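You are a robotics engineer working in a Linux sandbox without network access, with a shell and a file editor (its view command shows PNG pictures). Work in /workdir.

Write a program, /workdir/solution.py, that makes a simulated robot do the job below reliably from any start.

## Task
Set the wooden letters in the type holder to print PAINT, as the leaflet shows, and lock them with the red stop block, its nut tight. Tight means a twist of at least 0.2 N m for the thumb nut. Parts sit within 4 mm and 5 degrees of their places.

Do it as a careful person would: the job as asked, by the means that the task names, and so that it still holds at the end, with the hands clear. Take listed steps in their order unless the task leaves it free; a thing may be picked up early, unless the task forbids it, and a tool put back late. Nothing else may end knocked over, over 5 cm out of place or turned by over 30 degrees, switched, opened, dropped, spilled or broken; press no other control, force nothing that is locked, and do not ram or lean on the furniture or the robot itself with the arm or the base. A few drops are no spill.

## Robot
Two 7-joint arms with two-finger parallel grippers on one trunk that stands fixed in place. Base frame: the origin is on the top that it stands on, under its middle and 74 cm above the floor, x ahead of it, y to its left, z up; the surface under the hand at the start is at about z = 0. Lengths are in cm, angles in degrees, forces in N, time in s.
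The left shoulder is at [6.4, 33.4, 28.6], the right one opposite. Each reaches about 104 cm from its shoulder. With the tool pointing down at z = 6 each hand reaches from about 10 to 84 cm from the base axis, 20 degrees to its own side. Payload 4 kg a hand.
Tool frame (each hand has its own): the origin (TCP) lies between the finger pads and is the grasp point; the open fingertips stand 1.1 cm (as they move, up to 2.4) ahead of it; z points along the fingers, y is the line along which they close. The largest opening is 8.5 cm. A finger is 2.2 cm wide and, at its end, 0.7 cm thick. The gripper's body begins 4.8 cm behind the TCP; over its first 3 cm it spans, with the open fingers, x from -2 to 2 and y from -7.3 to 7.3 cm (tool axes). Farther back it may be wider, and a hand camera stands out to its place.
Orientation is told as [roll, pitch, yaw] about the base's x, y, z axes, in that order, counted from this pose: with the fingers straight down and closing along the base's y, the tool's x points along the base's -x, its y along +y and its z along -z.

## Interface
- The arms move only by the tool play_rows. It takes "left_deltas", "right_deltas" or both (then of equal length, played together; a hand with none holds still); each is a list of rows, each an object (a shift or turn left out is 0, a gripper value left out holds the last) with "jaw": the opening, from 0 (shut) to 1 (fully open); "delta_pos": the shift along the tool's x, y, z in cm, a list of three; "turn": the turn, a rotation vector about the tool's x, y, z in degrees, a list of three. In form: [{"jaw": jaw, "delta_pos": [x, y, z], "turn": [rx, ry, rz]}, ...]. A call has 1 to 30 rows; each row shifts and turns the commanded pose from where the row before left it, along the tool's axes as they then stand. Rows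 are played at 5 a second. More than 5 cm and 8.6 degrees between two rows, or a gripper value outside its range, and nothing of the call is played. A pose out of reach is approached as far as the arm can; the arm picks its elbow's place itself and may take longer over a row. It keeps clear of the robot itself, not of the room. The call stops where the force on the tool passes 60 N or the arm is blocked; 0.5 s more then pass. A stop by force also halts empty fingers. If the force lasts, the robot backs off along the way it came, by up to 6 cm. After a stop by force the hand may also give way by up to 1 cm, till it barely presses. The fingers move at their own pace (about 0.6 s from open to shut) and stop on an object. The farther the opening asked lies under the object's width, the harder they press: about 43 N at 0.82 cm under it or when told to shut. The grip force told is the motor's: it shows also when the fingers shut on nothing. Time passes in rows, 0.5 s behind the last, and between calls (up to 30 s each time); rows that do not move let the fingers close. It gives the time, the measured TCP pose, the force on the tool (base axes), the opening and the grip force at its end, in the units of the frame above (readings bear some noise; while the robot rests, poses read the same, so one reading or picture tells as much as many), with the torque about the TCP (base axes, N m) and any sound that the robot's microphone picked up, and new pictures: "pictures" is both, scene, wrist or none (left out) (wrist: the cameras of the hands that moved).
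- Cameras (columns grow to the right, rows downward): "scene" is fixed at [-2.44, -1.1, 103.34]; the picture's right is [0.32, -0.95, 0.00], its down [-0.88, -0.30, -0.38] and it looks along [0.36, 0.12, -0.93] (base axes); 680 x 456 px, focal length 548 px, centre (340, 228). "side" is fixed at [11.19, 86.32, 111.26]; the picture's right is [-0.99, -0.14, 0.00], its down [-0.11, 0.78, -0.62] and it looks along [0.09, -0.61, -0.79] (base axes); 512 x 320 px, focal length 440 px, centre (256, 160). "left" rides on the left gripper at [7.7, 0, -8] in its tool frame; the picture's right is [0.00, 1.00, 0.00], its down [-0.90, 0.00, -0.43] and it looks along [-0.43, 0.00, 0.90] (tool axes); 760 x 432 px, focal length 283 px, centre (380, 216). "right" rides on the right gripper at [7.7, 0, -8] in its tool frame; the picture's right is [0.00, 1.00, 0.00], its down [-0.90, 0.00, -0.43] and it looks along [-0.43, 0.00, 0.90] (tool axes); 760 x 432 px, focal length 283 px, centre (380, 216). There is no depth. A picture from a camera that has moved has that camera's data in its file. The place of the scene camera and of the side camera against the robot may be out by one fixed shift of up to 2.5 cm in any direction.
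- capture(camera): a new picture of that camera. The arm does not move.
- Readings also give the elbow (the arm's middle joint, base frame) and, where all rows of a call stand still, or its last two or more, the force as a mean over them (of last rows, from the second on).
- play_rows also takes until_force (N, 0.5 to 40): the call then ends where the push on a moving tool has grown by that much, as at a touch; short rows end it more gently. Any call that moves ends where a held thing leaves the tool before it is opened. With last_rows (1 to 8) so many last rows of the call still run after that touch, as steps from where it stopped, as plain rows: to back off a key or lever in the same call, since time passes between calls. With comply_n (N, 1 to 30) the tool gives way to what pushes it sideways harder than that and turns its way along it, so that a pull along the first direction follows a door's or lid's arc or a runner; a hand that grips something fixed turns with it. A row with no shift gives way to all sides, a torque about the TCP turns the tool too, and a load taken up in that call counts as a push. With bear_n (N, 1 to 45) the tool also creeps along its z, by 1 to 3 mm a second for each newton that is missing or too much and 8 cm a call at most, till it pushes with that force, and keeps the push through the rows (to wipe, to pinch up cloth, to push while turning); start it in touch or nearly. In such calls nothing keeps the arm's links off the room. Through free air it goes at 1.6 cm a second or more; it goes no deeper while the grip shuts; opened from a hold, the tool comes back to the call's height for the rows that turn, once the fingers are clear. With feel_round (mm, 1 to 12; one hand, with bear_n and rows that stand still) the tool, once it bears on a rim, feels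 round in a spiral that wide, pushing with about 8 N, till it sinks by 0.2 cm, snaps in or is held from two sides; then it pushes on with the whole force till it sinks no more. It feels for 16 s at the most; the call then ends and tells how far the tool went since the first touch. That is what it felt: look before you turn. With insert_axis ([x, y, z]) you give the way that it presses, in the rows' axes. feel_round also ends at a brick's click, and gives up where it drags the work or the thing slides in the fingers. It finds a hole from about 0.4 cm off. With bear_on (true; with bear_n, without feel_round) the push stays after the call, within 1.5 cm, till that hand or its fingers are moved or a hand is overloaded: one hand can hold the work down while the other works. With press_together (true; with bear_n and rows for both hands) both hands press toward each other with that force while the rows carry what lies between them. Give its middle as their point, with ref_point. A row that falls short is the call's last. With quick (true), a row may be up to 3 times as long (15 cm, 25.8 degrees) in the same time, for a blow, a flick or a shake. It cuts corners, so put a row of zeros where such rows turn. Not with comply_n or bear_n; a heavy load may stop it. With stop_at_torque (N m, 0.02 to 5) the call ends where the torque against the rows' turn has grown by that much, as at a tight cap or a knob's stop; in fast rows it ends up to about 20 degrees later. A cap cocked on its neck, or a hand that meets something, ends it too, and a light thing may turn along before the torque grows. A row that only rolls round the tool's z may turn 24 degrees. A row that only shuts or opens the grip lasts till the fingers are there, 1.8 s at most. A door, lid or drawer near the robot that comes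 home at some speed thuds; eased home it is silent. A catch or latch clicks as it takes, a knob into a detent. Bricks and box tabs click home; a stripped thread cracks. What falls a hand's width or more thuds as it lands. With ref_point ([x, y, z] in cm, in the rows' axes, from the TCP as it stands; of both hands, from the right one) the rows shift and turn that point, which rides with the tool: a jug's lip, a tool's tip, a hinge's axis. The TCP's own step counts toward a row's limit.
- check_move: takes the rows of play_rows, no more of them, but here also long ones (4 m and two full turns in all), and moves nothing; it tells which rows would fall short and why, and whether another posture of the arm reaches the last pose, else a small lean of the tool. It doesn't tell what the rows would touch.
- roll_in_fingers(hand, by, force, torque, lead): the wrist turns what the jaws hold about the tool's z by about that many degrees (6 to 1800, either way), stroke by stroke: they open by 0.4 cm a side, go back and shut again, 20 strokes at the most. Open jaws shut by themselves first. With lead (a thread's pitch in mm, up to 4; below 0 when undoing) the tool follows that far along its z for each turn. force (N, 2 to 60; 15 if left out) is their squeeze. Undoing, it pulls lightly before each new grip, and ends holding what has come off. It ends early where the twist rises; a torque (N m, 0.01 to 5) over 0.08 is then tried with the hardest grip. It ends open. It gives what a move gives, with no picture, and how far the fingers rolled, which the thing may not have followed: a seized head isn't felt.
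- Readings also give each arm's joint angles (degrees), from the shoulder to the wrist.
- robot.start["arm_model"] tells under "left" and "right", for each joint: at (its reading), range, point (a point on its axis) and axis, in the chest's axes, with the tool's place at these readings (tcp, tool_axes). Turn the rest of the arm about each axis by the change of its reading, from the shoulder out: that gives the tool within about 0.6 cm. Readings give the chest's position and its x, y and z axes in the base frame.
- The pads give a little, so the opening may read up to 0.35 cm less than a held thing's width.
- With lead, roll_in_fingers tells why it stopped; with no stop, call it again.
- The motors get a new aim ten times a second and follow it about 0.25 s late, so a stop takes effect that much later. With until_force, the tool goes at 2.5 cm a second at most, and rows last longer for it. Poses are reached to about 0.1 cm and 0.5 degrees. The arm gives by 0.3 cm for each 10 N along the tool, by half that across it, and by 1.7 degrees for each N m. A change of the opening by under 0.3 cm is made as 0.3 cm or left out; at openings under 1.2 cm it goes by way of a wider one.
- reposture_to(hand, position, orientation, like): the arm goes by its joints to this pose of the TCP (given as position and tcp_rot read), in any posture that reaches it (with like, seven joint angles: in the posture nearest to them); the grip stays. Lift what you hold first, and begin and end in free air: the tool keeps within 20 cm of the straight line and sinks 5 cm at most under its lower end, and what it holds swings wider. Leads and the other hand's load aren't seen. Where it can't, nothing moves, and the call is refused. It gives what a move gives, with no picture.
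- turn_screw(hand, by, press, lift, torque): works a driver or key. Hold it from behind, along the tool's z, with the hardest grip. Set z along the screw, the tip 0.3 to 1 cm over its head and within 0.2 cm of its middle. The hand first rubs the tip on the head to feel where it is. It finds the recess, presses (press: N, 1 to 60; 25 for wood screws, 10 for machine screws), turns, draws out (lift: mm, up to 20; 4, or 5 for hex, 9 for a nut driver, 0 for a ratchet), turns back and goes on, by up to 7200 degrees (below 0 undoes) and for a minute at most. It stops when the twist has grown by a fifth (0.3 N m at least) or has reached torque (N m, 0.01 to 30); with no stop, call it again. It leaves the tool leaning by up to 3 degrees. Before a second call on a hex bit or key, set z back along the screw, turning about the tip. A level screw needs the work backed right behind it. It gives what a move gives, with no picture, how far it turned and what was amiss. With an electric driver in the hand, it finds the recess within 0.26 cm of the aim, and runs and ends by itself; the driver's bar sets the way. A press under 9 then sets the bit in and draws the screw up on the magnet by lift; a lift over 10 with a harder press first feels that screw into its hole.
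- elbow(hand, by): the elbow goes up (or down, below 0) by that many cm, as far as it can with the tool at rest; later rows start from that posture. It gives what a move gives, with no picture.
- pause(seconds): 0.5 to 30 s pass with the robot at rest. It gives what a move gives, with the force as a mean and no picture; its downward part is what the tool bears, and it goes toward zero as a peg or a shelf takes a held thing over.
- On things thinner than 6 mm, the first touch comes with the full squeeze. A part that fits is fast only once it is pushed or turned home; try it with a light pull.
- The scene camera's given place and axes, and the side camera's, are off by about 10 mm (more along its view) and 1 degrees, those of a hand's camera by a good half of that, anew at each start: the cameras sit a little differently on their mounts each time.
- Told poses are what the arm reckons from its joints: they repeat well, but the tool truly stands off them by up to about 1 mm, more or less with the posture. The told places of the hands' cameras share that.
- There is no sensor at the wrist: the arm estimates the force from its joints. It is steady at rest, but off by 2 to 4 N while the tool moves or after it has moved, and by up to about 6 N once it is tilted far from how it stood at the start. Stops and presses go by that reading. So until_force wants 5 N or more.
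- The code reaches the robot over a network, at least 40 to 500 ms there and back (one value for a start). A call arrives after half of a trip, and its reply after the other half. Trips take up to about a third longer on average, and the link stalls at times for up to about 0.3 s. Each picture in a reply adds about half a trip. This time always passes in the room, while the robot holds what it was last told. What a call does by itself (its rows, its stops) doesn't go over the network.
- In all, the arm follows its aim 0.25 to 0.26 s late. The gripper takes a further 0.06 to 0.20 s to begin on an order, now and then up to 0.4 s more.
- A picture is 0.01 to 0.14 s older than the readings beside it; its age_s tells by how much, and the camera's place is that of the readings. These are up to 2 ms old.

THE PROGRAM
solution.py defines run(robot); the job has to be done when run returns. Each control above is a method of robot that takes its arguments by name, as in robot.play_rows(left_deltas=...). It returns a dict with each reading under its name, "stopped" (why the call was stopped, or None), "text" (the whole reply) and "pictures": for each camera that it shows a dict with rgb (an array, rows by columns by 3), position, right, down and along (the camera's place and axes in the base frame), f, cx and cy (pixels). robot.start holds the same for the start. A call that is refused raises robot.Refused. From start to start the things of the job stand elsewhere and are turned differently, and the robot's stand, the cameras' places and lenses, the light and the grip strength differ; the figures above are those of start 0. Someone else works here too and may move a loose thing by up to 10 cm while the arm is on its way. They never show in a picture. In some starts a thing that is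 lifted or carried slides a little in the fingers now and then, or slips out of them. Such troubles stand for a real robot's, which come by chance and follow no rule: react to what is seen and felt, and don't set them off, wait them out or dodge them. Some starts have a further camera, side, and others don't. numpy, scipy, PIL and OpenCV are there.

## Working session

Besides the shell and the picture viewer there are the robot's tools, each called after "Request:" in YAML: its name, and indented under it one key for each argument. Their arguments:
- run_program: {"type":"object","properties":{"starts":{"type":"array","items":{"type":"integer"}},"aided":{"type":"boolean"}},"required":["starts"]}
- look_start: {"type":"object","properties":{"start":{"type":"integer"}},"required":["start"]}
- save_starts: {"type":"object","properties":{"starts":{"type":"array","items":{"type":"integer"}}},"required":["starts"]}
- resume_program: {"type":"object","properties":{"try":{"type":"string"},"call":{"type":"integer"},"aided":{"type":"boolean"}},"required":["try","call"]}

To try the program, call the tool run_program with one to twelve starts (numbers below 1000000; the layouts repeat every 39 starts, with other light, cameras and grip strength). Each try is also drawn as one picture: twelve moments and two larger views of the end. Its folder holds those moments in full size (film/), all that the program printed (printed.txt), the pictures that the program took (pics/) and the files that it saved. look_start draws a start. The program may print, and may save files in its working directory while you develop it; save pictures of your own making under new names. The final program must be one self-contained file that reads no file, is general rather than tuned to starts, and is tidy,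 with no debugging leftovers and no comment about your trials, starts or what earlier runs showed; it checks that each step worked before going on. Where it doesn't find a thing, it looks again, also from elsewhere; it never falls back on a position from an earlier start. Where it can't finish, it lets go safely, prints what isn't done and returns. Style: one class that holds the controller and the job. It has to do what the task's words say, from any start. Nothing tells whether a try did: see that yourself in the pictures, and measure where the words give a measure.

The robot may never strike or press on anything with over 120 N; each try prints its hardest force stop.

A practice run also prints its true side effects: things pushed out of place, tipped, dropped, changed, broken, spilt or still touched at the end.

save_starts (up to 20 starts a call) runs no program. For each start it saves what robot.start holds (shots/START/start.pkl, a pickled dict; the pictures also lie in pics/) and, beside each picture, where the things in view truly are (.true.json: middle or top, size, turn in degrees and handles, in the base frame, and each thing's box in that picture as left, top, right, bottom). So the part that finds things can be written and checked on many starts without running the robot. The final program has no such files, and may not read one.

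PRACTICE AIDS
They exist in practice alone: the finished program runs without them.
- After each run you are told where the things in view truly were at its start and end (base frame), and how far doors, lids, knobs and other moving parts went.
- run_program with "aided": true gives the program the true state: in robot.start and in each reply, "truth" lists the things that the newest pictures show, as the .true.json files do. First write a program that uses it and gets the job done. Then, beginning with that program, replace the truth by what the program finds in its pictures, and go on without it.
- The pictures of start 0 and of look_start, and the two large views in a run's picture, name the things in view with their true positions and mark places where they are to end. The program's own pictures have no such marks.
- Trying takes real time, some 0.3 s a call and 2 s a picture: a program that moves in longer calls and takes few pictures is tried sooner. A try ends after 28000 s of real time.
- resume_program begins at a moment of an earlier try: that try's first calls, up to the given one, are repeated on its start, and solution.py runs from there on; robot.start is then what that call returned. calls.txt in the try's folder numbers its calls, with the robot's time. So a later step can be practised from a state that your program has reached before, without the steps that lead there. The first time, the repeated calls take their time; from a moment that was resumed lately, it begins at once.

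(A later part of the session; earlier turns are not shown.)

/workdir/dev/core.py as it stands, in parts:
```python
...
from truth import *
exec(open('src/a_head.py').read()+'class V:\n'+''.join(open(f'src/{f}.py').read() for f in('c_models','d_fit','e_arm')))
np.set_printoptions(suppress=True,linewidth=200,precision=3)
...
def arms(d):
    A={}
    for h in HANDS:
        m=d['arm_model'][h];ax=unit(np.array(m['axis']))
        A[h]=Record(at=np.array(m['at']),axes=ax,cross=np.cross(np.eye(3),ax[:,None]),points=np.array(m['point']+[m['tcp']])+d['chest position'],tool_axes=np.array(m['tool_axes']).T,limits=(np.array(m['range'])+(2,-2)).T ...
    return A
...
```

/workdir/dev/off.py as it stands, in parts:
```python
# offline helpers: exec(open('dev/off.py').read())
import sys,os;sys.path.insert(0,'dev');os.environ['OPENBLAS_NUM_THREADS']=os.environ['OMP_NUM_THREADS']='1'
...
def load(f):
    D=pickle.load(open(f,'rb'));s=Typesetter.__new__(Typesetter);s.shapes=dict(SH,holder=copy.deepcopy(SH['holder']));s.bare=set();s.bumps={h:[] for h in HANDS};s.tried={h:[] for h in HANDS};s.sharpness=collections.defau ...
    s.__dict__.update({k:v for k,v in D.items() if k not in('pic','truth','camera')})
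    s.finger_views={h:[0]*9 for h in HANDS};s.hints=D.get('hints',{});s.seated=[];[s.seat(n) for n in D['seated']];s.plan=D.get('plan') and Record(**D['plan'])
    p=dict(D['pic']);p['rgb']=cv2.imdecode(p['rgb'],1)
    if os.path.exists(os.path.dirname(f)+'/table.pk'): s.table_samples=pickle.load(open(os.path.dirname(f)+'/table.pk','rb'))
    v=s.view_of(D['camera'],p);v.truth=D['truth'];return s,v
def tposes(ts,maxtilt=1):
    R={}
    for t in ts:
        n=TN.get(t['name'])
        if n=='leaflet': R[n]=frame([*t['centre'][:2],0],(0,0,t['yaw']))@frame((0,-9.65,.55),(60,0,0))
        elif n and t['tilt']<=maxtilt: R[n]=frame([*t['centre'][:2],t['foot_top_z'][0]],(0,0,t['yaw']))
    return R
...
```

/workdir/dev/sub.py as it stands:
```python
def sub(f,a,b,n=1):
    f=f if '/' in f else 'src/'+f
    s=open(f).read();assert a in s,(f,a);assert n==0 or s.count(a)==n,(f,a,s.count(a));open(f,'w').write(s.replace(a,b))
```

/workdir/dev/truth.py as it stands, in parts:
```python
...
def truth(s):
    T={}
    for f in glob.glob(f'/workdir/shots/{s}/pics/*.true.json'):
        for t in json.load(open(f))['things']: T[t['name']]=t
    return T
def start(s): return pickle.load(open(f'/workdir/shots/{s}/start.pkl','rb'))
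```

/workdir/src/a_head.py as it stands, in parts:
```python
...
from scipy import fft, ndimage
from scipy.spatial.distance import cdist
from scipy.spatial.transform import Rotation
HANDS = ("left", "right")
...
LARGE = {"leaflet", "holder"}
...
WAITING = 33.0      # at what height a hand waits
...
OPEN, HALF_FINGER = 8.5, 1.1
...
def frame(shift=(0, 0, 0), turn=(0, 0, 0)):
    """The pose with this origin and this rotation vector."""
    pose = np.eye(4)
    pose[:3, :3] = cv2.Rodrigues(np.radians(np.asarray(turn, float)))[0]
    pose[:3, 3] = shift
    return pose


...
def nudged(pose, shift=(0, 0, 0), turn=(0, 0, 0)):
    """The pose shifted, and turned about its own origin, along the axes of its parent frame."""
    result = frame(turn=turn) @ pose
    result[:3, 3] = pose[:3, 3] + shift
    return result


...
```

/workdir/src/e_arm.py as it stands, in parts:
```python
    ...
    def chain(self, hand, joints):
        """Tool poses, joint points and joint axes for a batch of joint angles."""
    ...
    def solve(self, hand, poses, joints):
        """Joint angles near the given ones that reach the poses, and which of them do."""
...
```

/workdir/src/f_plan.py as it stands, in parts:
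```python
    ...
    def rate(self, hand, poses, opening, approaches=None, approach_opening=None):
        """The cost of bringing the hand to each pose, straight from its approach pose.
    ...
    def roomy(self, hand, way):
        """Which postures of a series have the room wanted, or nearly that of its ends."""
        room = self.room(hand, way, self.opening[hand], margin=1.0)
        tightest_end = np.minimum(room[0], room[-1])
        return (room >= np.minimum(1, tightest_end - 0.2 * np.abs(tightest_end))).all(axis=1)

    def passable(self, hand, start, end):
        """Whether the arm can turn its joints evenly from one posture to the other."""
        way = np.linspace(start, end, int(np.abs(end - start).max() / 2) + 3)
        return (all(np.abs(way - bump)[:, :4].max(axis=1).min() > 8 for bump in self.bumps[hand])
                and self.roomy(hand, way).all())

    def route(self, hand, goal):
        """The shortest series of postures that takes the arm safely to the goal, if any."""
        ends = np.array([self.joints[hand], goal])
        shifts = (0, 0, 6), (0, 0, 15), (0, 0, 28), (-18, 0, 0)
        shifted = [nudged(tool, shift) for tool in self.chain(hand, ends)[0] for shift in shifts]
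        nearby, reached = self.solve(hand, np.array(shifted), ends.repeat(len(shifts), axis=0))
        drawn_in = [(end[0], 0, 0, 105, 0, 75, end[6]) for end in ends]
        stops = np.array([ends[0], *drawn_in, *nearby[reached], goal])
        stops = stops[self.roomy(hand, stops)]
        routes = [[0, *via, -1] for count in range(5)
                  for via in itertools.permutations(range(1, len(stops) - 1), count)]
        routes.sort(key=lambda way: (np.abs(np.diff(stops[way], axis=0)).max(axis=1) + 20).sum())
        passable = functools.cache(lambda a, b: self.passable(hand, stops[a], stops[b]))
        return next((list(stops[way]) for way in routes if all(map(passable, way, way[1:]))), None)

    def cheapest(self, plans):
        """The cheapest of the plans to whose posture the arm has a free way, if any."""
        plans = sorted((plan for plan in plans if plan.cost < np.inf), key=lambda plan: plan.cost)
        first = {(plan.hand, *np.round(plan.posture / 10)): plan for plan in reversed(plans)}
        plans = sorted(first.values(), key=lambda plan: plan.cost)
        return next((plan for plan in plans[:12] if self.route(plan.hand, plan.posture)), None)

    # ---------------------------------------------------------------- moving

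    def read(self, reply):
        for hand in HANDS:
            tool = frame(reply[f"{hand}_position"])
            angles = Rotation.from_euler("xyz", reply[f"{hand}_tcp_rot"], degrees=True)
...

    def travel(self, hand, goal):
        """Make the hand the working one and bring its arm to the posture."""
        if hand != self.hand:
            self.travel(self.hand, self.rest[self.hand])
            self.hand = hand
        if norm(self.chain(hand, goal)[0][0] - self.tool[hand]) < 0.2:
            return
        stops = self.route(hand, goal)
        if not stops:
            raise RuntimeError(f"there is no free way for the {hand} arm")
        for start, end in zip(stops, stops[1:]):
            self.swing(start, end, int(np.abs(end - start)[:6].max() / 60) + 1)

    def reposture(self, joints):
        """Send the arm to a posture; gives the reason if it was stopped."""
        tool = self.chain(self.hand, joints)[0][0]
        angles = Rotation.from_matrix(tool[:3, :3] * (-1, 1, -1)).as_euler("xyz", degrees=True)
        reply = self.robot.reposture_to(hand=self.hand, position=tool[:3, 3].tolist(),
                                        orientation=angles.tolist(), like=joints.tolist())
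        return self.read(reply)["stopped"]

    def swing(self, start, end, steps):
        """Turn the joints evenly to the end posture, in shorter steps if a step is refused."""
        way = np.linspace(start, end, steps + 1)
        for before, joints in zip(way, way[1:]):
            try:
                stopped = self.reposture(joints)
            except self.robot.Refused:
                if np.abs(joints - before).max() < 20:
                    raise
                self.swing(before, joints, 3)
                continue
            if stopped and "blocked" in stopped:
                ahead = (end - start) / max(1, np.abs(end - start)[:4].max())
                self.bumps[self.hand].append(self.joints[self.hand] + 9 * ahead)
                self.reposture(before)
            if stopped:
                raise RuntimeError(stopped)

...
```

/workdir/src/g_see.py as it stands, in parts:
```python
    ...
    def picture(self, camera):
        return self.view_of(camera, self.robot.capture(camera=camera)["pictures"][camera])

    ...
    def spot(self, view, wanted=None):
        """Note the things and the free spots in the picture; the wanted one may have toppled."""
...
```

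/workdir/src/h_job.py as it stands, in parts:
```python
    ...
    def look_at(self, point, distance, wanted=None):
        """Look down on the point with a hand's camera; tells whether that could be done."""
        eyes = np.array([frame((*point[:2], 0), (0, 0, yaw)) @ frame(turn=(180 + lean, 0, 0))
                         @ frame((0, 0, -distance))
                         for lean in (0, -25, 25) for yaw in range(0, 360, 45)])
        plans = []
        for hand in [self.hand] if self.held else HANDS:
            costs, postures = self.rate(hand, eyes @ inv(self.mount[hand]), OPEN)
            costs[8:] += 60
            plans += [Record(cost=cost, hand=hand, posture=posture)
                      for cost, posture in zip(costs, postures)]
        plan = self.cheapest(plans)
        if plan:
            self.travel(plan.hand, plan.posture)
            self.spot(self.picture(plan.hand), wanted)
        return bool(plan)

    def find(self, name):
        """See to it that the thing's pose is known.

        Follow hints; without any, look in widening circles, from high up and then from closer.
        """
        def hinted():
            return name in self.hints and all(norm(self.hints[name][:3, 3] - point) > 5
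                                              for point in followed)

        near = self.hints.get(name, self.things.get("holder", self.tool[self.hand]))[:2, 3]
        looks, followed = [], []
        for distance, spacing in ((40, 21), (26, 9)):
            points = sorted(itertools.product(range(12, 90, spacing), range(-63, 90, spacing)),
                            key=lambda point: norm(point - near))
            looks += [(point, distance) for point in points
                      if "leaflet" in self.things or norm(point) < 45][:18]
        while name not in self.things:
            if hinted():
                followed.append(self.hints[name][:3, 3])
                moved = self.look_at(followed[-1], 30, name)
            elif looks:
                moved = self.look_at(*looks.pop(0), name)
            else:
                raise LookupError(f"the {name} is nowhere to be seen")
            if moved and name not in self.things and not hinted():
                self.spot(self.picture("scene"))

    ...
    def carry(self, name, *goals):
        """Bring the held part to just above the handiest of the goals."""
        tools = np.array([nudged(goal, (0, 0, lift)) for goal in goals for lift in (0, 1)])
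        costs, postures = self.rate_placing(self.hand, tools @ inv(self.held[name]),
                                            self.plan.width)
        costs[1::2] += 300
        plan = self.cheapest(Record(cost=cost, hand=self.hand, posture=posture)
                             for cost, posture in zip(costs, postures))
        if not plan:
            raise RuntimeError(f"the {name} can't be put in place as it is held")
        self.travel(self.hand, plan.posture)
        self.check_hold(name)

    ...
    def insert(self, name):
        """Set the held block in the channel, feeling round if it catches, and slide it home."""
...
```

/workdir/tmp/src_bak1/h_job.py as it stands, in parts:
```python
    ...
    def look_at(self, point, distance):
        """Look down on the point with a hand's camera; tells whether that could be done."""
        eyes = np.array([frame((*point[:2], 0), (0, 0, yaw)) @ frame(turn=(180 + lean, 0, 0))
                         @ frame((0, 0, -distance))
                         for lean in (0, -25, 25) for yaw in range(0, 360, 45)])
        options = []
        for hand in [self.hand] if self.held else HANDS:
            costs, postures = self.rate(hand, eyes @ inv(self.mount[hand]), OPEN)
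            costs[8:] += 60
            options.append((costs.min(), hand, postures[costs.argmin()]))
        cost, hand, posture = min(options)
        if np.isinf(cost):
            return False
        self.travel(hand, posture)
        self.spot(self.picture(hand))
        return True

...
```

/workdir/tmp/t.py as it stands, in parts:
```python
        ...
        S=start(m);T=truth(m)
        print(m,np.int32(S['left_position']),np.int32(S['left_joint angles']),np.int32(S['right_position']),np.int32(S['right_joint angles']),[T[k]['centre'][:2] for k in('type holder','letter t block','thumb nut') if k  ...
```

```bash
cd /workdir && python - <<'E'
import sys;sys.path.insert(0,'dev')
from sub import sub
def between(f,a,b,new):
    s=open(f).read();i=s.index(a);j=s.index(b,i) if b else len(s);open(f,'w').write(s[:i]+new+s[j:])
between('src/f_plan.py','    def passable','    def cheapest','''    def passable(self, hand, start, end):
        """Whether the arm can turn its joints evenly from one posture to the other."""
        way = np.linspace(start, end, int(np.abs(end - start).max() / 2) + 3)
        gaps = [np.abs(way - bump)[:, :4].max(axis=1) for bump in self.bumps[hand]]
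        return all(gap.min() >= min(8, gap[0]) for gap in gaps) and self.roomy(hand, way).all()

    def stops(self, hand, goal):
        """The arm's posture, some that it may pass through on its way, and the goal."""
        ends = np.array([self.joints[hand], goal])
        tools = self.chain(hand, ends)[0]
        shifts = (0, 0, 6), (0, 0, 15), (0, 0, 28), (-18, 0, 0), (0, 0, -12)
        shifted = np.array([nudged(tool, shift) for tool in tools for shift in shifts])
        nearby, reached = self.solve(hand, shifted, ends.repeat(len(shifts), axis=0))
        drawn_in = [(bearing, 0, 0, bend, 0, 180 - bend, end[6]) for bend in (105, 125)
                    for bearing, end in zip(self.postures(hand, tools, 0)[:, 0], ends)]
        stops = np.array([ends[0], *drawn_in, *nearby[reached], goal])
        return stops[self.roomy(hand, stops)]

    def route(self, hand, goal):
        """The shortest series of postures that takes the arm safely to the goal, if any."""
        stops = self.stops(hand, goal)
        lengths = cdist(stops, stops, "chebyshev") + 20
        passable = functools.cache(lambda a, b: self.passable(hand, stops[a], stops[b]))
        while True:
            before, way = dijkstra(lengths, indices=0, return_predecessors=True)[1], [-1]
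            while before[way[0]] >= 0:
                way.insert(0, before[way[0]])
            barred = next((leg for leg in zip(way, way[1:]) if not passable(*leg)), None)
            if not barred:
                return list(stops[way]) if len(way) > 1 else None
            lengths[barred] = np.inf

''')
sub('src/a_head.py','from scipy.spatial.distance','from scipy.sparse.csgraph import dijkstra\nfrom scipy.spatial.distance')
between('src/f_plan.py','    def travel','    def reposture','')
between('src/f_plan.py','    def swing',None,'''    def swing(self, start, end, steps=None):
        """Turn the joints evenly to the end posture; tells whether nothing was in the way."""
        way = np.linspace(start, end, (steps or int(np.abs(end - start)[:6].max() / 60) + 1) + 1)
        for before, joints in zip(way, way[1:]):
            try:
                stopped = self.reposture(joints)
            except self.robot.Refused:
                if np.abs(joints - before).max() < 20:
                    self.bumps[self.hand].append(joints)
                elif self.swing(before, joints, 3):
                    continue
                return False
            if stopped and "blocked" in stopped:
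                ahead = (end - start) / max(1, np.abs(end - start)[:4].max())
                self.bumps[self.hand].append(self.joints[self.hand] + 9 * ahead)
                self.reposture(before)
                return False
            if stopped:
                raise RuntimeError(stopped)
        return True

    def travel(self, hand, goal):
        """Make the hand the working one and bring it to the posture; tells if it got there."""
        if hand != self.hand:
            self.retire()
            self.hand = hand
        if norm(self.chain(hand, goal)[0][0] - self.tool[hand]) < 0.2:
            return True
        stops = self.route(hand, goal)
        return bool(stops) and all(map(self.swing, stops, stops[1:]))

    def go(self, *options):
        """Travel to the cheapest posture that an arm can get to; tells whether there was one.

        Each option is a hand, the costs of its postures, and these postures.
        """
        plans = [Record(hand=hand, cost=cost, posture=posture)
                 for hand, costs, postures in options for cost, posture in zip(costs, postures)]
        for _ in range(5):
            plan = self.cheapest(plans)
            if not plan or self.travel(plan.hand, plan.posture):
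                return bool(plan)
        return False

    def retire(self):
        if not self.go((self.hand, [0], [self.rest[self.hand]])):
            raise RuntimeError(f"the {self.hand} arm has no free way back")

    def choose_rest(self, hand):
        """Give a hand that is near the holder a place to wait, high up and off to its side."""
        holder, shoulder = self.things["holder"][:2, 3], self.arms[hand].points[0]
        if norm(self.tool[hand][:2, 3] - holder) > 50:
            return
        bearings = np.arange(-30, 91, 15)
        poses = [frame((*shoulder[:2], WAITING), (0, 0, np.sign(shoulder[1]) * bearing))
                 @ frame((36, 0, 0), (180, 0, 0)) for bearing in bearings]
        costs, postures = self.rate(hand, poses, OPEN)
        if self.go((hand, costs + 3 * np.abs(bearings - 30), postures)):
            self.rest[hand] = self.joints[hand]

''')
between('src/h_job.py','        plans = []\n        for hand in [self.hand] if self.held','    def find','''        options = []
        for hand in [self.hand] if self.held else HANDS:
            costs, postures = self.rate(hand, eyes @ inv(self.mount[hand]), OPEN)
            costs[8:] += 60
            options.append((hand, costs, postures))
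        arrived = self.go(*options)
        if arrived:
            self.spot(self.picture(self.hand), wanted)
        return arrived

''')
sub('src/h_job.py','''        plan = self.cheapest(Record(cost=cost, hand=self.hand, posture=posture)
                             for cost, posture in zip(costs, postures))
        if not plan:
            raise RuntimeError(f"the {name} can't be put in place as it is held")
        self.travel(self.hand, plan.posture)
''','''        if not self.go((self.hand, costs, postures)):
            raise RuntimeError(f"the {name} can't be put in place as it is held")
''')
sub('src/h_job.py','''            self.travel(plan.hand, plan.posture)
            if self.opening''','''            if not self.travel(plan.hand, plan.posture):
                raise RuntimeError(f"something is in the way to the {name}")
            if self.opening''')
sub('src/h_job.py','''            self.travel(self.hand, self.rest[self.hand])
''','''            self.retire()
''')
E
grep -n "travel(" src/*.py
cat > dev/park.py <<'E'
# offline: can both arms be parked from every saved start posture?
exec(open('dev/off.py').read())
from multiprocessing import Pool
N=sorted(int(d) for d in os.listdir('shots'))
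class Fake(Typesetter):
    def reposture(s,j): s.joints[s.hand]=j;s.tool[s.hand]=s.chain(s.hand,j)[0][0];s.trace.append((s.hand[0],*np.int32(s.tool[s.hand][:3,3])))
def one(a):
    n,m=a;s=Fake(Record(start=start(n),Refused=KeyError));s.trace=[];T=tposes(truth(m).values(),90)
    if not LARGE<=T.keys(): T.update(tposes(truth(m%39).values(),90))
    if not LARGE<=T.keys(): return n,m,'notruth',0,[]
    s.things={k:T[k] for k in LARGE}
    for h in HANDS:
        t=nudged(s.tool[h],(0,0,max(0,WAITING-s.tool[h][2,3])));s.joints[h]=s.solve(h,t[None],s.joints[h][None])[0][0];s.tool[h]=t
    s.rest=dict(s.joints);t0=time.process_time();bad=''
    for h in reversed(HANDS):
        r=s.rest[h];near=norm(s.tool[h][:2,3]-T['holder'][:2,3])<=50;s.choose_rest(h)
        if near and s.rest[h] is r: bad+=h+str(np.int32(r))
    return n,m,bad,time.process_time()-t0,s.trace
A=[(n,n) for n in N]+[(n,13) for n in N if abs(start(n)['left_position'][0]-45)<6 and abs(start(n)['right_position'][0]-45)<6]
with Pool(2) as P:
    for n,m,bad,t,tr in P.map(one,A):
        if bad or t>1.5 or len(tr)>6 or (tr and min(x[3] for x in tr)<15): print(n,m,bad,round(t,1),' '.join('%s%d,%d,%d'%x for x in tr))
print(len(A))
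E
python dev/park.py
```

```text
src/f_plan.py:166:    def travel(self, hand, goal):
src/f_plan.py:185:            if not plan or self.travel(plan.hand, plan.posture):
src/h_job.py:159:            if not self.travel(plan.hand, plan.posture):
21 21 notruth 0 
99
```

```bash
cd /workdir && python - <<'E'
import sys;sys.path.insert(0,'dev')
from sub import sub
sub('src/f_plan.py','''        nearby, reached = self.solve(hand, shifted,''','''        shifted[:, 2, 3] = np.maximum(shifted[:, 2, 3], 12)
        nearby, reached = self.solve(hand, shifted,''')
E
cat runs/02*/log.txt | grep -A4 "torque asked" | grep "sits nut" | awk '{print $0}' | sed 's/\] \[.*//' | awk '{print $NF}' | sort -n | uniq -c | tr '\n' ';'; grep -n " tighten " runs/024_start51/log.txt | cut -c1-200; grep -n "roll_in" runs/024_start51/calls.txt | cut -c1-150
cat > solution.py <<'E'
def run(robot):
    S=robot.start;h=min(('left','right'),key=lambda h:S[h+'_position'][2])
    def nut():
        T=robot.capture(camera=h)['truth'];return [(t['yaw'],t['centre'][2]) for t in T if t['name'] in('thumb nut','type holder')]
    print(nut(),S[h+'_wrist_torque'])
    r=robot.play_rows(**{h+'_deltas':[{'jaw':0}]});print(r[h+'_gripper_width'],r[h+'_grasp_force'],r[h+'_wrist_torque'],nut())
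    for i in range(8):
        r=robot.play_rows(**{h+'_deltas':[{'turn':[0,0,.7]},{},{},{}]});print(r[h+'_tcp_rot'],r[h+'_wrist_torque'],nut())
        if abs(r[h+'_wrist_torque'][2])>.4: break
    robot.play_rows(**{h+'_deltas':[{'jaw':.42}]})
    for f in (50,15):
        r=robot.roll_in_fingers(hand=h,by=720,force=f,torque=.25,lead=1.);print(f,r['t'],r['stopped'],r['text'][-150:].replace('\n',' '),nut())
E
```

```text
      6 -0.;     16 0.;233:#154 tighten l 396.6 [25.16, -17.88, 5.98] [0.1, 0.3, -81.5] F [-1.7, 0.2, -2.4] w 3.83 [44, 58, -50, 83, 48, 62, 158] fingers rolled: 800.0 | strokes: 5
238:#157 tighten l 470.2 [25.26, -17.89, 5.62] [-0.7, 0.1, -81.4] F [-1.3, 0.8, -0.7] w 3.83 [42, 60, -54, 83, 51, 64, 156] fingers rolled: 900.0 | strokes: 6
243:#160 tighten l 539.1 [25.31, -17.99, 5.77] [-0.4, 0.4, 74.3] F [-2.6, -0.2, -1.1] w 3.89 [59, 48, -18, 84, 18, 50, 23] fingers rolled: 564.0 | strokes: 6 | stopped: the twist at the wrist rose to 
154:154 396.6 s roll_in_fingers
157:157 470.2 s roll_in_fingers
160:160 539.1 s roll_in_fingers
```

Request:
resume_program:
  try: "024_start51"
  call: 160
  aided: true

```text
start 51: the program ran to its end; ended at 647 s after 24 calls; force stops 0; side effects: none; picture: runs/026_start51/film.png
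truly, at the start (base frame, cm): type holder middle [25.4, -9.1, 1.7], turned -92.0 degrees; letter t block middle [13.7, 9.5, 1.5], turned -119.0 degrees; letter n block middle [2.5, 13.0, 1.2], turned 40.0 degrees; letter i block middle [20.9, 6.4, 1.2], turned -101.0 degrees; letter a block middle [34.7, -15.9, 1.2], turned 129.0 degrees; letter p block middle [27.7, 11.5, 1.8], turned -40.0 degrees; stop block middle [41.7, -41.9, 0.9], turned 4.0 degrees; thumb nut middle [12.6, -19.1, 0.7], turned -1.0 degrees; poster type leaflet middle [49.9, -7.6, 13.3], turned -89.0 degrees; stop block board middle [26.7, -33.3, 0.3], turned -97.0 degrees; letter e block middle [29.4, 23.1, 1.8], turned -93.0 degrees
truly, at the end (base frame, cm): type holder middle [25.4, -9.1, 1.7], turned -91.0 degrees; letter t block middle [25.7, 0.2, 2.1], turned -91.0 degrees; letter n block middle [25.6, -3.3, 2.1], turned 89.0 degrees; letter i block middle [25.5, -5.9, 2.1], turned -91.0 degrees; letter a block middle [25.4, -8.7, 2.1], turned -91.0 degrees; letter p block middle [25.3, -12.3, 2.1], turned -91.0 degrees; stop block middle [25.2, -16.9, 1.8], turned -91.0 degrees; thumb nut middle [25.2, -17.9, 3.4], turned 59.0 degrees; stop block board middle [26.7, -33.3, 0.3], turned -97.0 degrees; poster type leaflet middle [49.9, -7.6, 13.3], turned -89.0 degrees; letter l block middle [20.5, 18.9, 1.8], turned -92.0 degrees; letter board middle [25.0, 21.5, 0.3], turned -90.0 degrees; letter e block middle [29.4, 23.1, 1.8], turned -93.0 degrees
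[(-91.0, 1.7), (64.0, 3.4)] [0.06, -0.56, 0.06]
2.57 23.5 [0.01, -0.49, 0.09] [(-91.0, 1.7), (64.0, 3.4)]
[-0.6, 0.3, 74.0] [-0.03, -0.52, 0.15] [(-91.0, 1.7), (64.0, 3.4)]
[-0.6, 0.3, 73.1] [0.12, -0.45, 0.05] [(-91.0, 1.7), (64.0, 3.4)]
[-0.6, 0.3, 72.6] [0.05, -0.51, 0.05] [(-91.0, 1.7), (63.0, 3.4)]
[-0.6, 0.4, 71.7] [0.07, -0.58, 0.12] [(-91.0, 1.7), (63.0, 3.4)]
[-0.6, 0.4, 70.9] [0.12, -0.51, 0.14] [(-91.0, 1.7), (63.0, 3.4)]
[-0.7, 0.4, 70.4] [0.08, -0.55, 0.09] [(-91.0, 1.7), (63.0, 3.4)]
[-0.7, 0.4, 69.6] [0.12, -0.36, 0.06] [(-91.0, 1.7), (62.0, 3.4)]
[-0.7, 0.4, 69.1] [0.04, -0.43, 0.09] [(-91.0, 1.7), (62.0, 3.4)]
50 634.4 None 10.4, -35.8, 70.3] chest position: [0.0, 0.01, 28.58] chest axes: [[1.0, 0.0, 0.0], [0.0, 1.0, 0.0], [0.0, 0.0, 1.0]] fingers rolled: 465.0 strokes: 9 [(-91.0, 1.7), (59.0, 3.4)]
15 646.7 the twist at the wrist rose to the torque asked for  axes: [[1.0, 0.0, 0.0], [0.0, 1.0, 0.0], [0.0, 0.0, 1.0]] fingers rolled: 2.0 strokes: 2 stopped: the twist at the wrist rose to the torque asked for [(-91.0, 1.7), (59.0, 3.4)]
```

```bash
cd /workdir; ls runs/024_start51 | tail -8; python - <<'E'
import pickle,glob,sys
sys.path.insert(0,'.')
f=sorted(glob.glob('runs/024_start51/v*.pkl'))[-1]
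D=pickle.load(open(f,'rb'))
for t in D['truth']:
    if t['name'] in('thumb nut','type holder'): print(t)
E
tail -5 runs/024_start51/calls.txt; ls runs/026_start51
```

```text
v139_left.pkl
v142_left.pkl
v148_left.pkl
v150_left.pkl
v153_left.pkl
v155_left.pkl
v158_left.pkl
v162_left.pkl
{'name': 'type holder', 'centre': [25.5, -9.1, 1.7], 'size': [24.4, 7.2, 3.4], 'yaw': -91.0, 'tilt': 0, 'foot_top_z': [0.0, 3.4]}
{'name': 'thumb nut', 'centre': [25.3, -17.9, 3.4], 'size': [2.6, 2.6, 1.4], 'yaw': 64.0, 'tilt': 0, 'foot_top_z': [2.7, 4.1]}
159 472.1 s play_rows
160 539.1 s roll_in_fingers
161 541.0 s play_rows
162 541.2 s capture
163 548.9 s reposture_to
calls.txt
film
film.png
pics
printed.txt
solution.py
```

```bash
cd /workdir && cat > solution.py <<'E'
def run(robot):
    S=robot.start;h=min(('left','right'),key=lambda h:S[h+'_position'][2])
    def nut():
        T=robot.capture(camera=h)['truth'];return [t['yaw'] for t in T if t['name'] in('thumb nut','type holder')]
    P=lambda rows,**k:robot.play_rows(**{h+'_deltas':rows},**k)
    out=[]
    for q in (.03,.06,.1,.15):
        a=P([{'turn':[0,0,1]}]*20,stop_at_torque=q);b=P([{'turn':[0,0,-1]}]*20,stop_at_torque=q);out.append((q,bool(a['stopped']),bool(b['stopped'])))
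    print('free',out)
    P([{'jaw':0}])
    for q in (.1,.15,.2,.25,.3):
        r=P([{'turn':[0,0,-1]}]*20,stop_at_torque=q);print('undo',q,bool(r['stopped']),r[h+'_tcp_rot'][2],r[h+'_wrist_torque'][2],nut())
    r=P([{'turn':[0,0,-3]}]*10);print(r[h+'_tcp_rot'][2],nut())
    for i in range(14):
        r=P([{'turn':[0,0,1]}]*10,stop_at_torque=.3);print('do',bool(r['stopped']),r[h+'_tcp_rot'][2],r[h+'_wrist_torque'][2],nut())
E
```

```text
(no output)
```

Request:
resume_program:
  try: "024_start51"
  call: 160
  aided: true

```text
start 51: the program ran to its end; ended at 640 s after 49 calls; force stops 0; side effects: type nut is still touched; picture: runs/027_start51/film.png
truly, at the start (base frame, cm): type holder middle [25.4, -9.1, 1.7], turned -92.0 degrees; letter t block middle [13.7, 9.5, 1.5], turned -119.0 degrees; letter n block middle [2.5, 13.0, 1.2], turned 40.0 degrees; letter i block middle [20.9, 6.4, 1.2], turned -101.0 degrees; letter a block middle [34.7, -15.9, 1.2], turned 129.0 degrees; letter p block middle [27.7, 11.5, 1.8], turned -40.0 degrees; stop block middle [41.7, -41.9, 0.9], turned 4.0 degrees; thumb nut middle [12.6, -19.1, 0.7], turned -1.0 degrees; poster type leaflet middle [49.9, -7.6, 13.3], turned -89.0 degrees; stop block board middle [26.7, -33.3, 0.3], turned -97.0 degrees; letter e block middle [29.4, 23.1, 1.8], turned -93.0 degrees
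truly, at the end (base frame, cm): type holder middle [25.5, -9.1, 1.7], turned -91.0 degrees; letter t block middle [25.7, 0.2, 2.1], turned -91.0 degrees; letter n block middle [25.6, -3.4, 2.1], turned 89.0 degrees; letter i block middle [25.5, -6.0, 2.1], turned -91.0 degrees; letter a block middle [25.5, -8.7, 2.1], turned -91.0 degrees; letter p block middle [25.4, -12.3, 2.1], turned -91.0 degrees; stop block middle [25.3, -16.9, 1.8], turned -91.0 degrees; thumb nut middle [25.3, -17.9, 3.4], turned 63.0 degrees; stop block board middle [26.7, -33.3, 0.3], turned -97.0 degrees; poster type leaflet middle [49.9, -7.6, 13.3], turned -89.0 degrees; letter l block middle [20.5, 18.9, 1.8], turned -92.0 degrees; letter board middle [25.0, 21.5, 0.3], turned -90.0 degrees; letter e block middle [29.4, 23.1, 1.8], turned -93.0 degrees
free [(0.03, True, True), (0.06, True, True), (0.1, True, True), (0.15, False, False)]
undo 0.1 True 66.7 0.2 [-91.0, 64.0]
undo 0.15 True 67.5 0.11 [-91.0, 64.0]
undo 0.2 True 82.7 0.1 [-91.0, 65.0]
undo 0.25 False 102.5 0.07 [-91.0, 85.0]
undo 0.3 False 122.7 0.07 [-91.0, 105.0]
152.6 [-91.0, 135.0]
do False 142.9 0.0 [-91.0, 125.0]
do False 132.8 -0.01 [-91.0, 115.0]
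do False 122.7 0.12 [-91.0, 105.0]
do False 112.7 0.15 [-91.0, 95.0]
do False 102.5 0.08 [-91.0, 86.0]
do True 93.0 0.28 [-91.0, 77.0]
do False 83.3 0.38 [-91.0, 70.0]
do False 73.6 0.17 [-91.0, 66.0]
do False 63.4 0.16 [-91.0, 65.0]
do False 53.3 0.05 [-91.0, 65.0]
do True 47.0 0.18 [-91.0, 65.0]
do False 37.2 0.3 [-91.0, 64.0]
do False 27.1 0.14 [-91.0, 63.0]
do False 17.4 0.2 [-91.0, 63.0]
```

```bash
cd /workdir && cat > solution.py <<'E'
import numpy as np
def run(robot):
    S=robot.start;h=min(('left','right'),key=lambda h:S[h+'_position'][2])
    def nut():
        T=robot.capture(camera=h)['truth'];return [t['yaw'] for t in T if t['name'] in('thumb nut',)][0]
    P=lambda rows,**k:robot.play_rows(**{h+'_deltas':rows},**k)
    T=lambda r:r[h+'_wrist_torque'][2]
    st=lambda x:(round(float(np.mean(x)),3),round(float(np.std(x)),3))
    turn=lambda d,n,**k:P([{'turn':[0,0,d]}]*n,**k)
    print('free fwd',st([T(turn(1,3)) for _ in range(20)]),'pause',[T(robot.pause(seconds=3)) for _ in range(4)])
    print('free back',st([T(turn(-1,3)) for _ in range(20)]))
    for q in (.08,.12,.16,.2):
        k=0
        for _ in range(8):
            a=S[h+'_tcp_rot'][2];r=turn(1,10,stop_at_torque=q);k+=bool(r['stopped']);turn((r[h+'_tcp_rot'][2]-a)/3,3)
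        print('free',q,k,'of 8')
    print('grip',P([{'jaw':0}])[h+'_grasp_force'],robot.pause(seconds=2)[h+'_grasp_force']);turn(1,10)
    print('slip fwd',st([T(turn(1,3)) for _ in range(20)]),'pause',[T(robot.pause(seconds=1)) for _ in range(4)],nut())
    P([{'jaw':.42}]);turn(-7,10)
    for q in (.3,.35,.4,.45,.5):
        k=0
        for _ in range(8):
            P([{'jaw':0},{},{}]);a=S[h+'_tcp_rot'][2];r=turn(1,10,stop_at_torque=q);k+=bool(r['stopped']);P([{'jaw':.42}]);turn((r[h+'_tcp_rot'][2]-a)/3,3)
        print('slip',q,k,'of 8',nut())
E
```

```text
(no output)
```

Request:
resume_program:
  try: "024_start51"
  call: 160
  aided: true

```text
start 51: the program ran to its end; ended at 1088 s after 303 calls; force stops 0; side effects: none; picture: runs/028_start51/film.png
truly, at the start (base frame, cm): type holder middle [25.4, -9.1, 1.7], turned -92.0 degrees; letter t block middle [13.7, 9.5, 1.5], turned -119.0 degrees; letter n block middle [2.5, 13.0, 1.2], turned 40.0 degrees; letter i block middle [20.9, 6.4, 1.2], turned -101.0 degrees; letter a block middle [34.7, -15.9, 1.2], turned 129.0 degrees; letter p block middle [27.7, 11.5, 1.8], turned -40.0 degrees; stop block middle [41.7, -41.9, 0.9], turned 4.0 degrees; thumb nut middle [12.6, -19.1, 0.7], turned -1.0 degrees; poster type leaflet middle [49.9, -7.6, 13.3], turned -89.0 degrees; stop block board middle [26.7, -33.3, 0.3], turned -97.0 degrees; letter e block middle [29.4, 23.1, 1.8], turned -93.0 degrees
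truly, at the end (base frame, cm): type holder middle [25.5, -9.1, 1.7], turned -91.0 degrees; letter t block middle [25.7, 0.2, 2.1], turned -91.0 degrees; letter n block middle [25.6, -3.4, 2.1], turned 89.0 degrees; letter i block middle [25.5, -6.0, 2.1], turned -91.0 degrees; letter a block middle [25.5, -8.7, 2.1], turned -91.0 degrees; letter p block middle [25.4, -12.3, 2.1], turned -91.0 degrees; stop block middle [25.2, -16.9, 1.8], turned -91.0 degrees; thumb nut middle [25.3, -17.9, 3.4], turned 51.0 degrees; stop block board middle [26.7, -33.3, 0.3], turned -97.0 degrees; poster type leaflet middle [49.9, -7.6, 13.3], turned -89.0 degrees; letter l block middle [20.5, 18.9, 1.8], turned -92.0 degrees; letter board middle [25.0, 21.5, 0.3], turned -90.0 degrees; letter e block middle [29.4, 23.1, 1.8], turned -93.0 degrees
free fwd (0.034, 0.08) pause [0.05, 0.07, 0.06, 0.06]
free back (0.034, 0.066)
free 0.08 4 of 8
free 0.12 4 of 8
free 0.16 2 of 8
free 0.2 0 of 8
grip 23.6 23.4
slip fwd (0.189, 0.106) pause [0.09, 0.05, 0.07, 0.13] 61.0
slip 0.3 5 of 8 57.0
slip 0.35 3 of 8 54.0
slip 0.4 2 of 8 53.0
slip 0.45 0 of 8 52.0
slip 0.5 0 of 8 51.0
```

```bash
cd /workdir && cat > solution.py <<'E'
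def run(robot):
    r=robot.play_rows(left_deltas=[{'jaw':0},{},{},{}],right_deltas=[{'jaw':0},{},{},{}]);print(r['left_grasp_force'],r['right_grasp_force'])
E
grep -rh "grasp_force" runs/01*/printed.txt 2>/dev/null | head -3; grep -c . runs/*/calls.txt | head -0; for f in runs/02[1-4]*/log.txt; do echo $(dirname $f | cut -c6-) $(grep " tighten " $f | sed 's/.*fingers rolled: //; s/ | strokes: /\//; s/ | stopped: the twist.*/T/; s/ | stopped: it turns.*/S/; s/\.0//' | tr '\n' ' '); done
```

```text
021_start21
021_start27 990/6 900/6 244/4T
021_start28 1000/6 900/6 219/4T
021_start31 890/6 900/6 484/7 74/4T
021_start36 880/6 910/6 322/4T
021_start38 1000/6 900/6 460/8T
022_start41 1020/6 900/6 219/4T
022_start43 1030/6 770/5 363/5T
022_start44 1000/6 910/6 219/4T
022_start60 830/6 890/6 430/5T
022_start61 830/6 890/6 656/9 57/4T
022_start63 860/6 900/6 373/5T
023_start103 810/6 900/6 424/5T
023_start45 900/6 900/6 322/4T
023_start46 1030/6 760/5 322/4T
023_start47 890/6 900/6 378/6T
023_start48 960/6 900/6 270/4T
023_start49 1030/6 930/6 181/4T
024_start50 1030/6 940/6 143/3T
024_start51 800/5 900/6 564/6T
024_start52
024_start53 980/6 900/6 245/4T
024_start54 870/6 900/6 361/5T
024_start55 990/6 890/6 230/4S 890/6 720/5 439/7 2/2T
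```

Request:
run_program:
  starts: [0,51,55,54,50]
  aided: true

```text
start 0: the program ran to its end; ended at 2 s after 1 calls; force stops 0; side effects: none; picture: runs/029_start0/film.png
truly, at the start (base frame, cm): type holder middle [34.5, 4.6, 1.7], turned -104.0 degrees; letter t block middle [46.1, 42.5, 1.5], turned -28.0 degrees; letter n block middle [15.4, 38.0, 1.2], turned -170.0 degrees; letter i block middle [39.0, 23.8, 1.8], turned 49.0 degrees; letter a block middle [51.1, 33.9, 1.2], turned -105.0 degrees; letter p block middle [20.9, 19.9, 1.2], turned -178.0 degrees; stop block middle [35.2, -31.1, 1.5], turned -105.0 degrees; thumb nut middle [44.1, -15.4, 0.7], turned -163.0 degrees; poster type leaflet middle [58.9, 4.9, 13.3], turned -89.0 degrees; letter e block middle [39.4, 33.1, 1.8], turned -93.0 degrees; letter board middle [35.0, 31.5, 0.3], turned -90.0 degrees; letter l block middle [30.5, 28.9, 1.8], turned -92.0 degrees; stop block board middle [34.3, -24.7, 0.3], turned -81.0 degrees; purple painting shirt middle [37.0, 74.1, 0.6], its own corners (two of the hem, then the upper outer ends) [[20.3, 51.0, 0.8], [53.6, 51.0, 0.3], [62.1, 85.5, 0.3], [11.8, 85.5, 0.8]], the middle of its top edge [37.0, 94.4, 0.6], 100% lying open
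truly, at the end (base frame, cm): type holder middle [34.5, 4.6, 1.7], turned -104.0 degrees; letter t block middle [46.1, 42.5, 1.5], turned -28.0 degrees; letter n block middle [15.4, 38.0, 1.2], turned -170.0 degrees; letter i block middle [39.0, 23.8, 1.8], turned 49.0 degrees; letter a block middle [51.1, 33.9, 1.2], turned -105.0 degrees; letter p block middle [20.9, 19.9, 1.2], turned -178.0 degrees; stop block middle [35.2, -31.1, 1.5], turned -105.0 degrees; thumb nut middle [44.1, -15.4, 0.7], turned -163.0 degrees; poster type leaflet middle [58.9, 4.9, 13.3], turned -89.0 degrees; letter e block middle [39.4, 33.1, 1.8], turned -93.0 degrees; letter board middle [35.0, 31.5, 0.3], turned -90.0 degrees; letter l block middle [30.5, 28.9, 1.8], turned -92.0 degrees; stop block board middle [34.3, -24.7, 0.3], turned -81.0 degrees; purple painting shirt middle [37.0, 74.1, 0.6], its own corners (two of the hem, then the upper outer ends) [[20.3, 51.0, 0.8], [53.6, 51.0, 0.3], [62.1, 85.5, 0.3], [11.8, 85.5, 0.8]], the middle of its top edge [37.0, 94.4, 0.6], 100% lying open
34.8 34.6

start 51: the program ran to its end; ended at 3 s after 1 calls; force stops 0; side effects: type leaflet is still touched; picture: runs/029_start51/film.png
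truly, at the start (base frame, cm): type holder middle [25.4, -9.1, 1.7], turned -92.0 degrees; letter t block middle [13.7, 9.5, 1.5], turned -119.0 degrees; letter n block middle [2.5, 13.0, 1.2], turned 40.0 degrees; letter i block middle [20.9, 6.4, 1.2], turned -101.0 degrees; letter a block middle [34.7, -15.9, 1.2], turned 129.0 degrees; letter p block middle [27.7, 11.5, 1.8], turned -40.0 degrees; stop block middle [41.7, -41.9, 0.9], turned 4.0 degrees; thumb nut middle [12.6, -19.1, 0.7], turned -1.0 degrees; poster type leaflet middle [49.9, -7.6, 13.3], turned -89.0 degrees; stop block board middle [26.7, -33.3, 0.3], turned -97.0 degrees; letter e block middle [29.4, 23.1, 1.8], turned -93.0 degrees
truly, at the end (base frame, cm): type holder middle [25.4, -9.1, 1.7], turned -92.0 degrees; letter t block middle [13.7, 9.5, 1.5], turned -119.0 degrees; letter n block middle [2.5, 13.0, 1.2], turned 40.0 degrees; letter i block middle [20.9, 6.4, 1.2], turned -101.0 degrees; letter a block middle [34.7, -15.9, 1.2], turned 129.0 degrees; letter p block middle [27.7, 11.5, 1.8], turned -40.0 degrees; stop block middle [41.7, -41.9, 0.9], turned 4.0 degrees; thumb nut middle [12.6, -19.1, 0.7], turned -1.0 degrees; poster type leaflet middle [49.9, -7.6, 13.3], turned -89.0 degrees; stop block board middle [26.7, -33.3, 0.3], turned -97.0 degrees; letter e block middle [29.4, 23.1, 1.8], turned -93.0 degrees
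13.9 18.7

start 55: the program ran to its end; ended at 2 s after 1 calls; force stops 0; side effects: none; picture: runs/029_start55/film.png
truly, at the start (base frame, cm): type holder middle [31.7, -1.1, 1.7], turned -87.0 degrees; letter t block middle [38.7, 21.8, 1.8], turned -142.0 degrees; letter n block middle [23.2, 42.7, 1.2], turned -179.0 degrees; letter i block middle [36.7, 33.9, 1.8], turned -19.0 degrees; letter a block middle [21.8, 9.7, 1.2], turned 118.0 degrees; letter p block middle [16.6, 23.8, 1.2], turned -87.0 degrees; stop block middle [33.9, -17.9, 1.3], turned -7.0 degrees; thumb nut middle [26.9, -21.6, 1.3], turned 9.0 degrees; poster type leaflet middle [55.1, -4.4, 13.3], turned -94.0 degrees; stop block board middle [30.5, -27.5, 0.3], turned -83.0 degrees; letter e block middle [34.4, 28.1, 1.8], turned -93.0 degrees; letter board middle [30.0, 26.5, 0.3], turned -90.0 degrees; letter l block middle [25.5, 23.9, 1.8], turned -92.0 degrees
truly, at the end (base frame, cm): type holder middle [31.7, -1.1, 1.7], turned -87.0 degrees; letter t block middle [38.7, 21.8, 1.8], turned -142.0 degrees; letter n block middle [23.2, 42.7, 1.2], turned -179.0 degrees; letter i block middle [36.7, 33.9, 1.8], turned -19.0 degrees; letter a block middle [21.8, 9.7, 1.2], turned 118.0 degrees; letter p block middle [16.6, 23.8, 1.2], turned -87.0 degrees; stop block middle [33.9, -17.9, 1.3], turned -7.0 degrees; thumb nut middle [26.9, -21.6, 1.3], turned 9.0 degrees; poster type leaflet middle [55.1, -4.4, 13.3], turned -94.0 degrees; stop block board middle [30.5, -27.5, 0.3], turned -83.0 degrees; letter e block middle [34.4, 28.1, 1.8], turned -93.0 degrees; letter board middle [30.0, 26.5, 0.3], turned -90.0 degrees; letter l block middle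 [25.5, 23.9, 1.8], turned -92.0 degrees
15.9 16.4

start 54: the program ran to its end; ended at 2 s after 1 calls; force stops 0; side effects: none; picture: runs/029_start54/film.png
truly, at the start (base frame, cm): type holder middle [35.0, -16.5, 1.7], turned -90.0 degrees; letter t block middle [41.8, 5.3, 1.8], turned -45.0 degrees; letter n block middle [16.4, 23.8, 1.2], turned 52.0 degrees; letter i block middle [34.1, 18.6, 1.8], turned -17.0 degrees; letter a block middle [23.2, -19.5, 1.2], turned -122.0 degrees; letter p block middle [23.6, -9.0, 1.2], turned -146.0 degrees; stop block middle [44.3, -10.4, 0.9], turned 156.0 degrees; thumb nut middle [46.0, -31.6, 0.7], turned -98.0 degrees; letter e block middle [39.6, 13.4, 1.8], turned -89.0 degrees; poster type leaflet middle [60.6, -19.0, 13.3], turned -89.0 degrees; letter board middle [35.3, 11.5, 0.3], turned -86.0 degrees; letter l block middle [31.0, 8.6, 1.8], turned -88.0 degrees; stop block board middle [34.6, -43.0, 0.3], turned -93.0 degrees
truly, at the end (base frame, cm): type holder middle [35.0, -16.5, 1.7], turned -90.0 degrees; letter t block middle [41.8, 5.3, 1.8], turned -45.0 degrees; letter n block middle [16.4, 23.8, 1.2], turned 52.0 degrees; letter i block middle [34.1, 18.6, 1.8], turned -17.0 degrees; letter a block middle [23.2, -19.5, 1.2], turned -122.0 degrees; letter p block middle [23.6, -9.0, 1.2], turned -146.0 degrees; stop block middle [44.3, -10.4, 0.9], turned 156.0 degrees; thumb nut middle [46.0, -31.6, 0.7], turned -98.0 degrees; letter e block middle [39.6, 13.4, 1.8], turned -89.0 degrees; poster type leaflet middle [60.6, -19.0, 13.3], turned -89.0 degrees; letter board middle [35.3, 11.5, 0.3], turned -86.0 degrees; letter l block middle [31.0, 8.6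, 1.8], turned -88.0 degrees; stop block board middle [34.6, -43.0, 0.3], turned -93.0 degrees
23.0 23.2

start 50: the program ran to its end; ended at 2 s after 1 calls; force stops 0; side effects: none; picture: runs/029_start50/film.png
truly, at the start (base frame, cm): type holder middle [30.6, 5.0, 1.7], turned -99.0 degrees; letter t block middle [8.8, 43.1, 1.2], turned -17.0 degrees; letter n block middle [28.0, 42.8, 1.8], turned -91.0 degrees; letter i block middle [17.5, 10.5, 1.2], turned 54.0 degrees; letter a block middle [38.2, 25.4, 1.8], turned -114.0 degrees; letter p block middle [45.1, 41.7, 1.2], turned -37.0 degrees; stop block middle [20.8, -17.7, 1.2], turned 73.0 degrees; thumb nut middle [14.9, 0.5, 0.7], turned -142.0 degrees; poster type leaflet middle [54.3, 1.7, 13.3], turned -88.0 degrees; letter e block middle [34.4, 33.1, 1.8], turned -93.0 degrees; letter board middle [30.0, 31.5, 0.3], turned -90.0 degrees; letter l block middle [25.5, 28.9, 1.8], turned -92.0 degrees; stop block board middle [29.3, -22.4, 0.3], turned -81.0 degrees
truly, at the end (base frame, cm): type holder middle [30.6, 5.0, 1.7], turned -99.0 degrees; letter t block middle [8.8, 43.1, 1.2], turned -17.0 degrees; letter n block middle [28.0, 42.8, 1.8], turned -91.0 degrees; letter i block middle [17.5, 10.5, 1.2], turned 54.0 degrees; letter a block middle [38.2, 25.4, 1.8], turned -114.0 degrees; letter p block middle [45.1, 41.7, 1.2], turned -37.0 degrees; stop block middle [20.8, -17.7, 1.2], turned 73.0 degrees; thumb nut middle [14.9, 0.5, 0.7], turned -142.0 degrees; poster type leaflet middle [54.3, 1.7, 13.3], turned -88.0 degrees; letter e block middle [34.4, 33.1, 1.8], turned -93.0 degrees; letter board middle [30.0, 31.5, 0.3], turned -90.0 degrees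; letter l block middle [25.5, 28.9, 1.8], turned -92.0 degrees; stop block board middle [29.3, -22.4, 0.3], turned -81.0 degrees
32.0 32.8
```

```bash
cd /workdir && cat > solution.py <<'E'
import numpy as np
def run(robot):
    S=robot.start;h=min(('left','right'),key=lambda h:S[h+'_position'][2])
    def nut():
        T=robot.capture(camera=h)['truth'];return [t['yaw'] for t in T if t['name'] in('thumb nut',)][0]
    P=lambda rows,**k:robot.play_rows(**{h+'_deltas':rows},**k)
    T=lambda r:r[h+'_wrist_torque'][2]
    turn=lambda d,n,**k:P([{'turn':[0,0,d]}]*n,**k)
    jaw=lambda w:P([{'jaw':w/8.5},{},{},{}])[h+'_grasp_force']
    jaw(0);turn(-3,25);print(nut());jaw(3.6);turn(7.5,10)
    for w in (2.45,2.45,2.45,2.35,2.2,2.05,1.9,1.7,0,0):
        f=jaw(w);turn(2,15);print(w,f,nut(),end='; ');jaw(3.6);turn(-7.5,4)
    print()
    for d,n in ((8,10),(20,5),(2,30),(.3,30)):
        out=[]
        for k in range(3):
            jaw(0);turn(d,n);out.append(nut());jaw(3.6);turn(-d*n/10,10)
        print(d,n,out)
E
```

```text
(no output)
```

Request:
resume_program:
  try: "024_start51"
  call: 160
  aided: true

```text
start 51: the program ran to its end; ended at 784 s after 115 calls; force stops 0; side effects: none; picture: runs/030_start51/film.png
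truly, at the start (base frame, cm): type holder middle [25.4, -9.1, 1.7], turned -92.0 degrees; letter t block middle [13.7, 9.5, 1.5], turned -119.0 degrees; letter n block middle [2.5, 13.0, 1.2], turned 40.0 degrees; letter i block middle [20.9, 6.4, 1.2], turned -101.0 degrees; letter a block middle [34.7, -15.9, 1.2], turned 129.0 degrees; letter p block middle [27.7, 11.5, 1.8], turned -40.0 degrees; stop block middle [41.7, -41.9, 0.9], turned 4.0 degrees; thumb nut middle [12.6, -19.1, 0.7], turned -1.0 degrees; poster type leaflet middle [49.9, -7.6, 13.3], turned -89.0 degrees; stop block board middle [26.7, -33.3, 0.3], turned -97.0 degrees; letter e block middle [29.4, 23.1, 1.8], turned -93.0 degrees
truly, at the end (base frame, cm): type holder middle [25.4, -9.1, 1.7], turned -91.0 degrees; letter t block middle [25.7, 0.2, 2.1], turned -91.0 degrees; letter n block middle [25.6, -3.4, 2.1], turned 89.0 degrees; letter i block middle [25.5, -6.0, 2.1], turned -91.0 degrees; letter a block middle [25.4, -8.7, 2.1], turned -91.0 degrees; letter p block middle [25.3, -12.3, 2.1], turned -91.0 degrees; stop block middle [25.2, -16.9, 1.8], turned -91.0 degrees; thumb nut middle [25.2, -17.9, 3.4], turned 60.0 degrees; stop block board middle [26.7, -33.3, 0.3], turned -97.0 degrees; poster type leaflet middle [49.9, -7.6, 13.3], turned -89.0 degrees; letter l block middle [20.5, 18.9, 1.8], turned -92.0 degrees; letter board middle [25.0, 21.5, 0.3], turned -90.0 degrees; letter e block middle [29.4, 23.1, 1.8], turned -93.0 degrees
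132.0
2.45 2.6 106.0; 2.45 3.0 105.0; 2.45 1.7 95.0; 2.35 5.0 87.0; 2.2 11.5 75.0; 2.05 13.9 72.0; 1.9 16.2 71.0; 1.7 23.8 66.0; 0 23.6 65.0; 0 23.9 65.0; 
8 10 [64.0, 64.0, 63.0]
20 5 [63.0, 63.0, 62.0]
2 30 [62.0, 61.0, 60.0]
0.3 30 [60.0, 60.0, 60.0]
```

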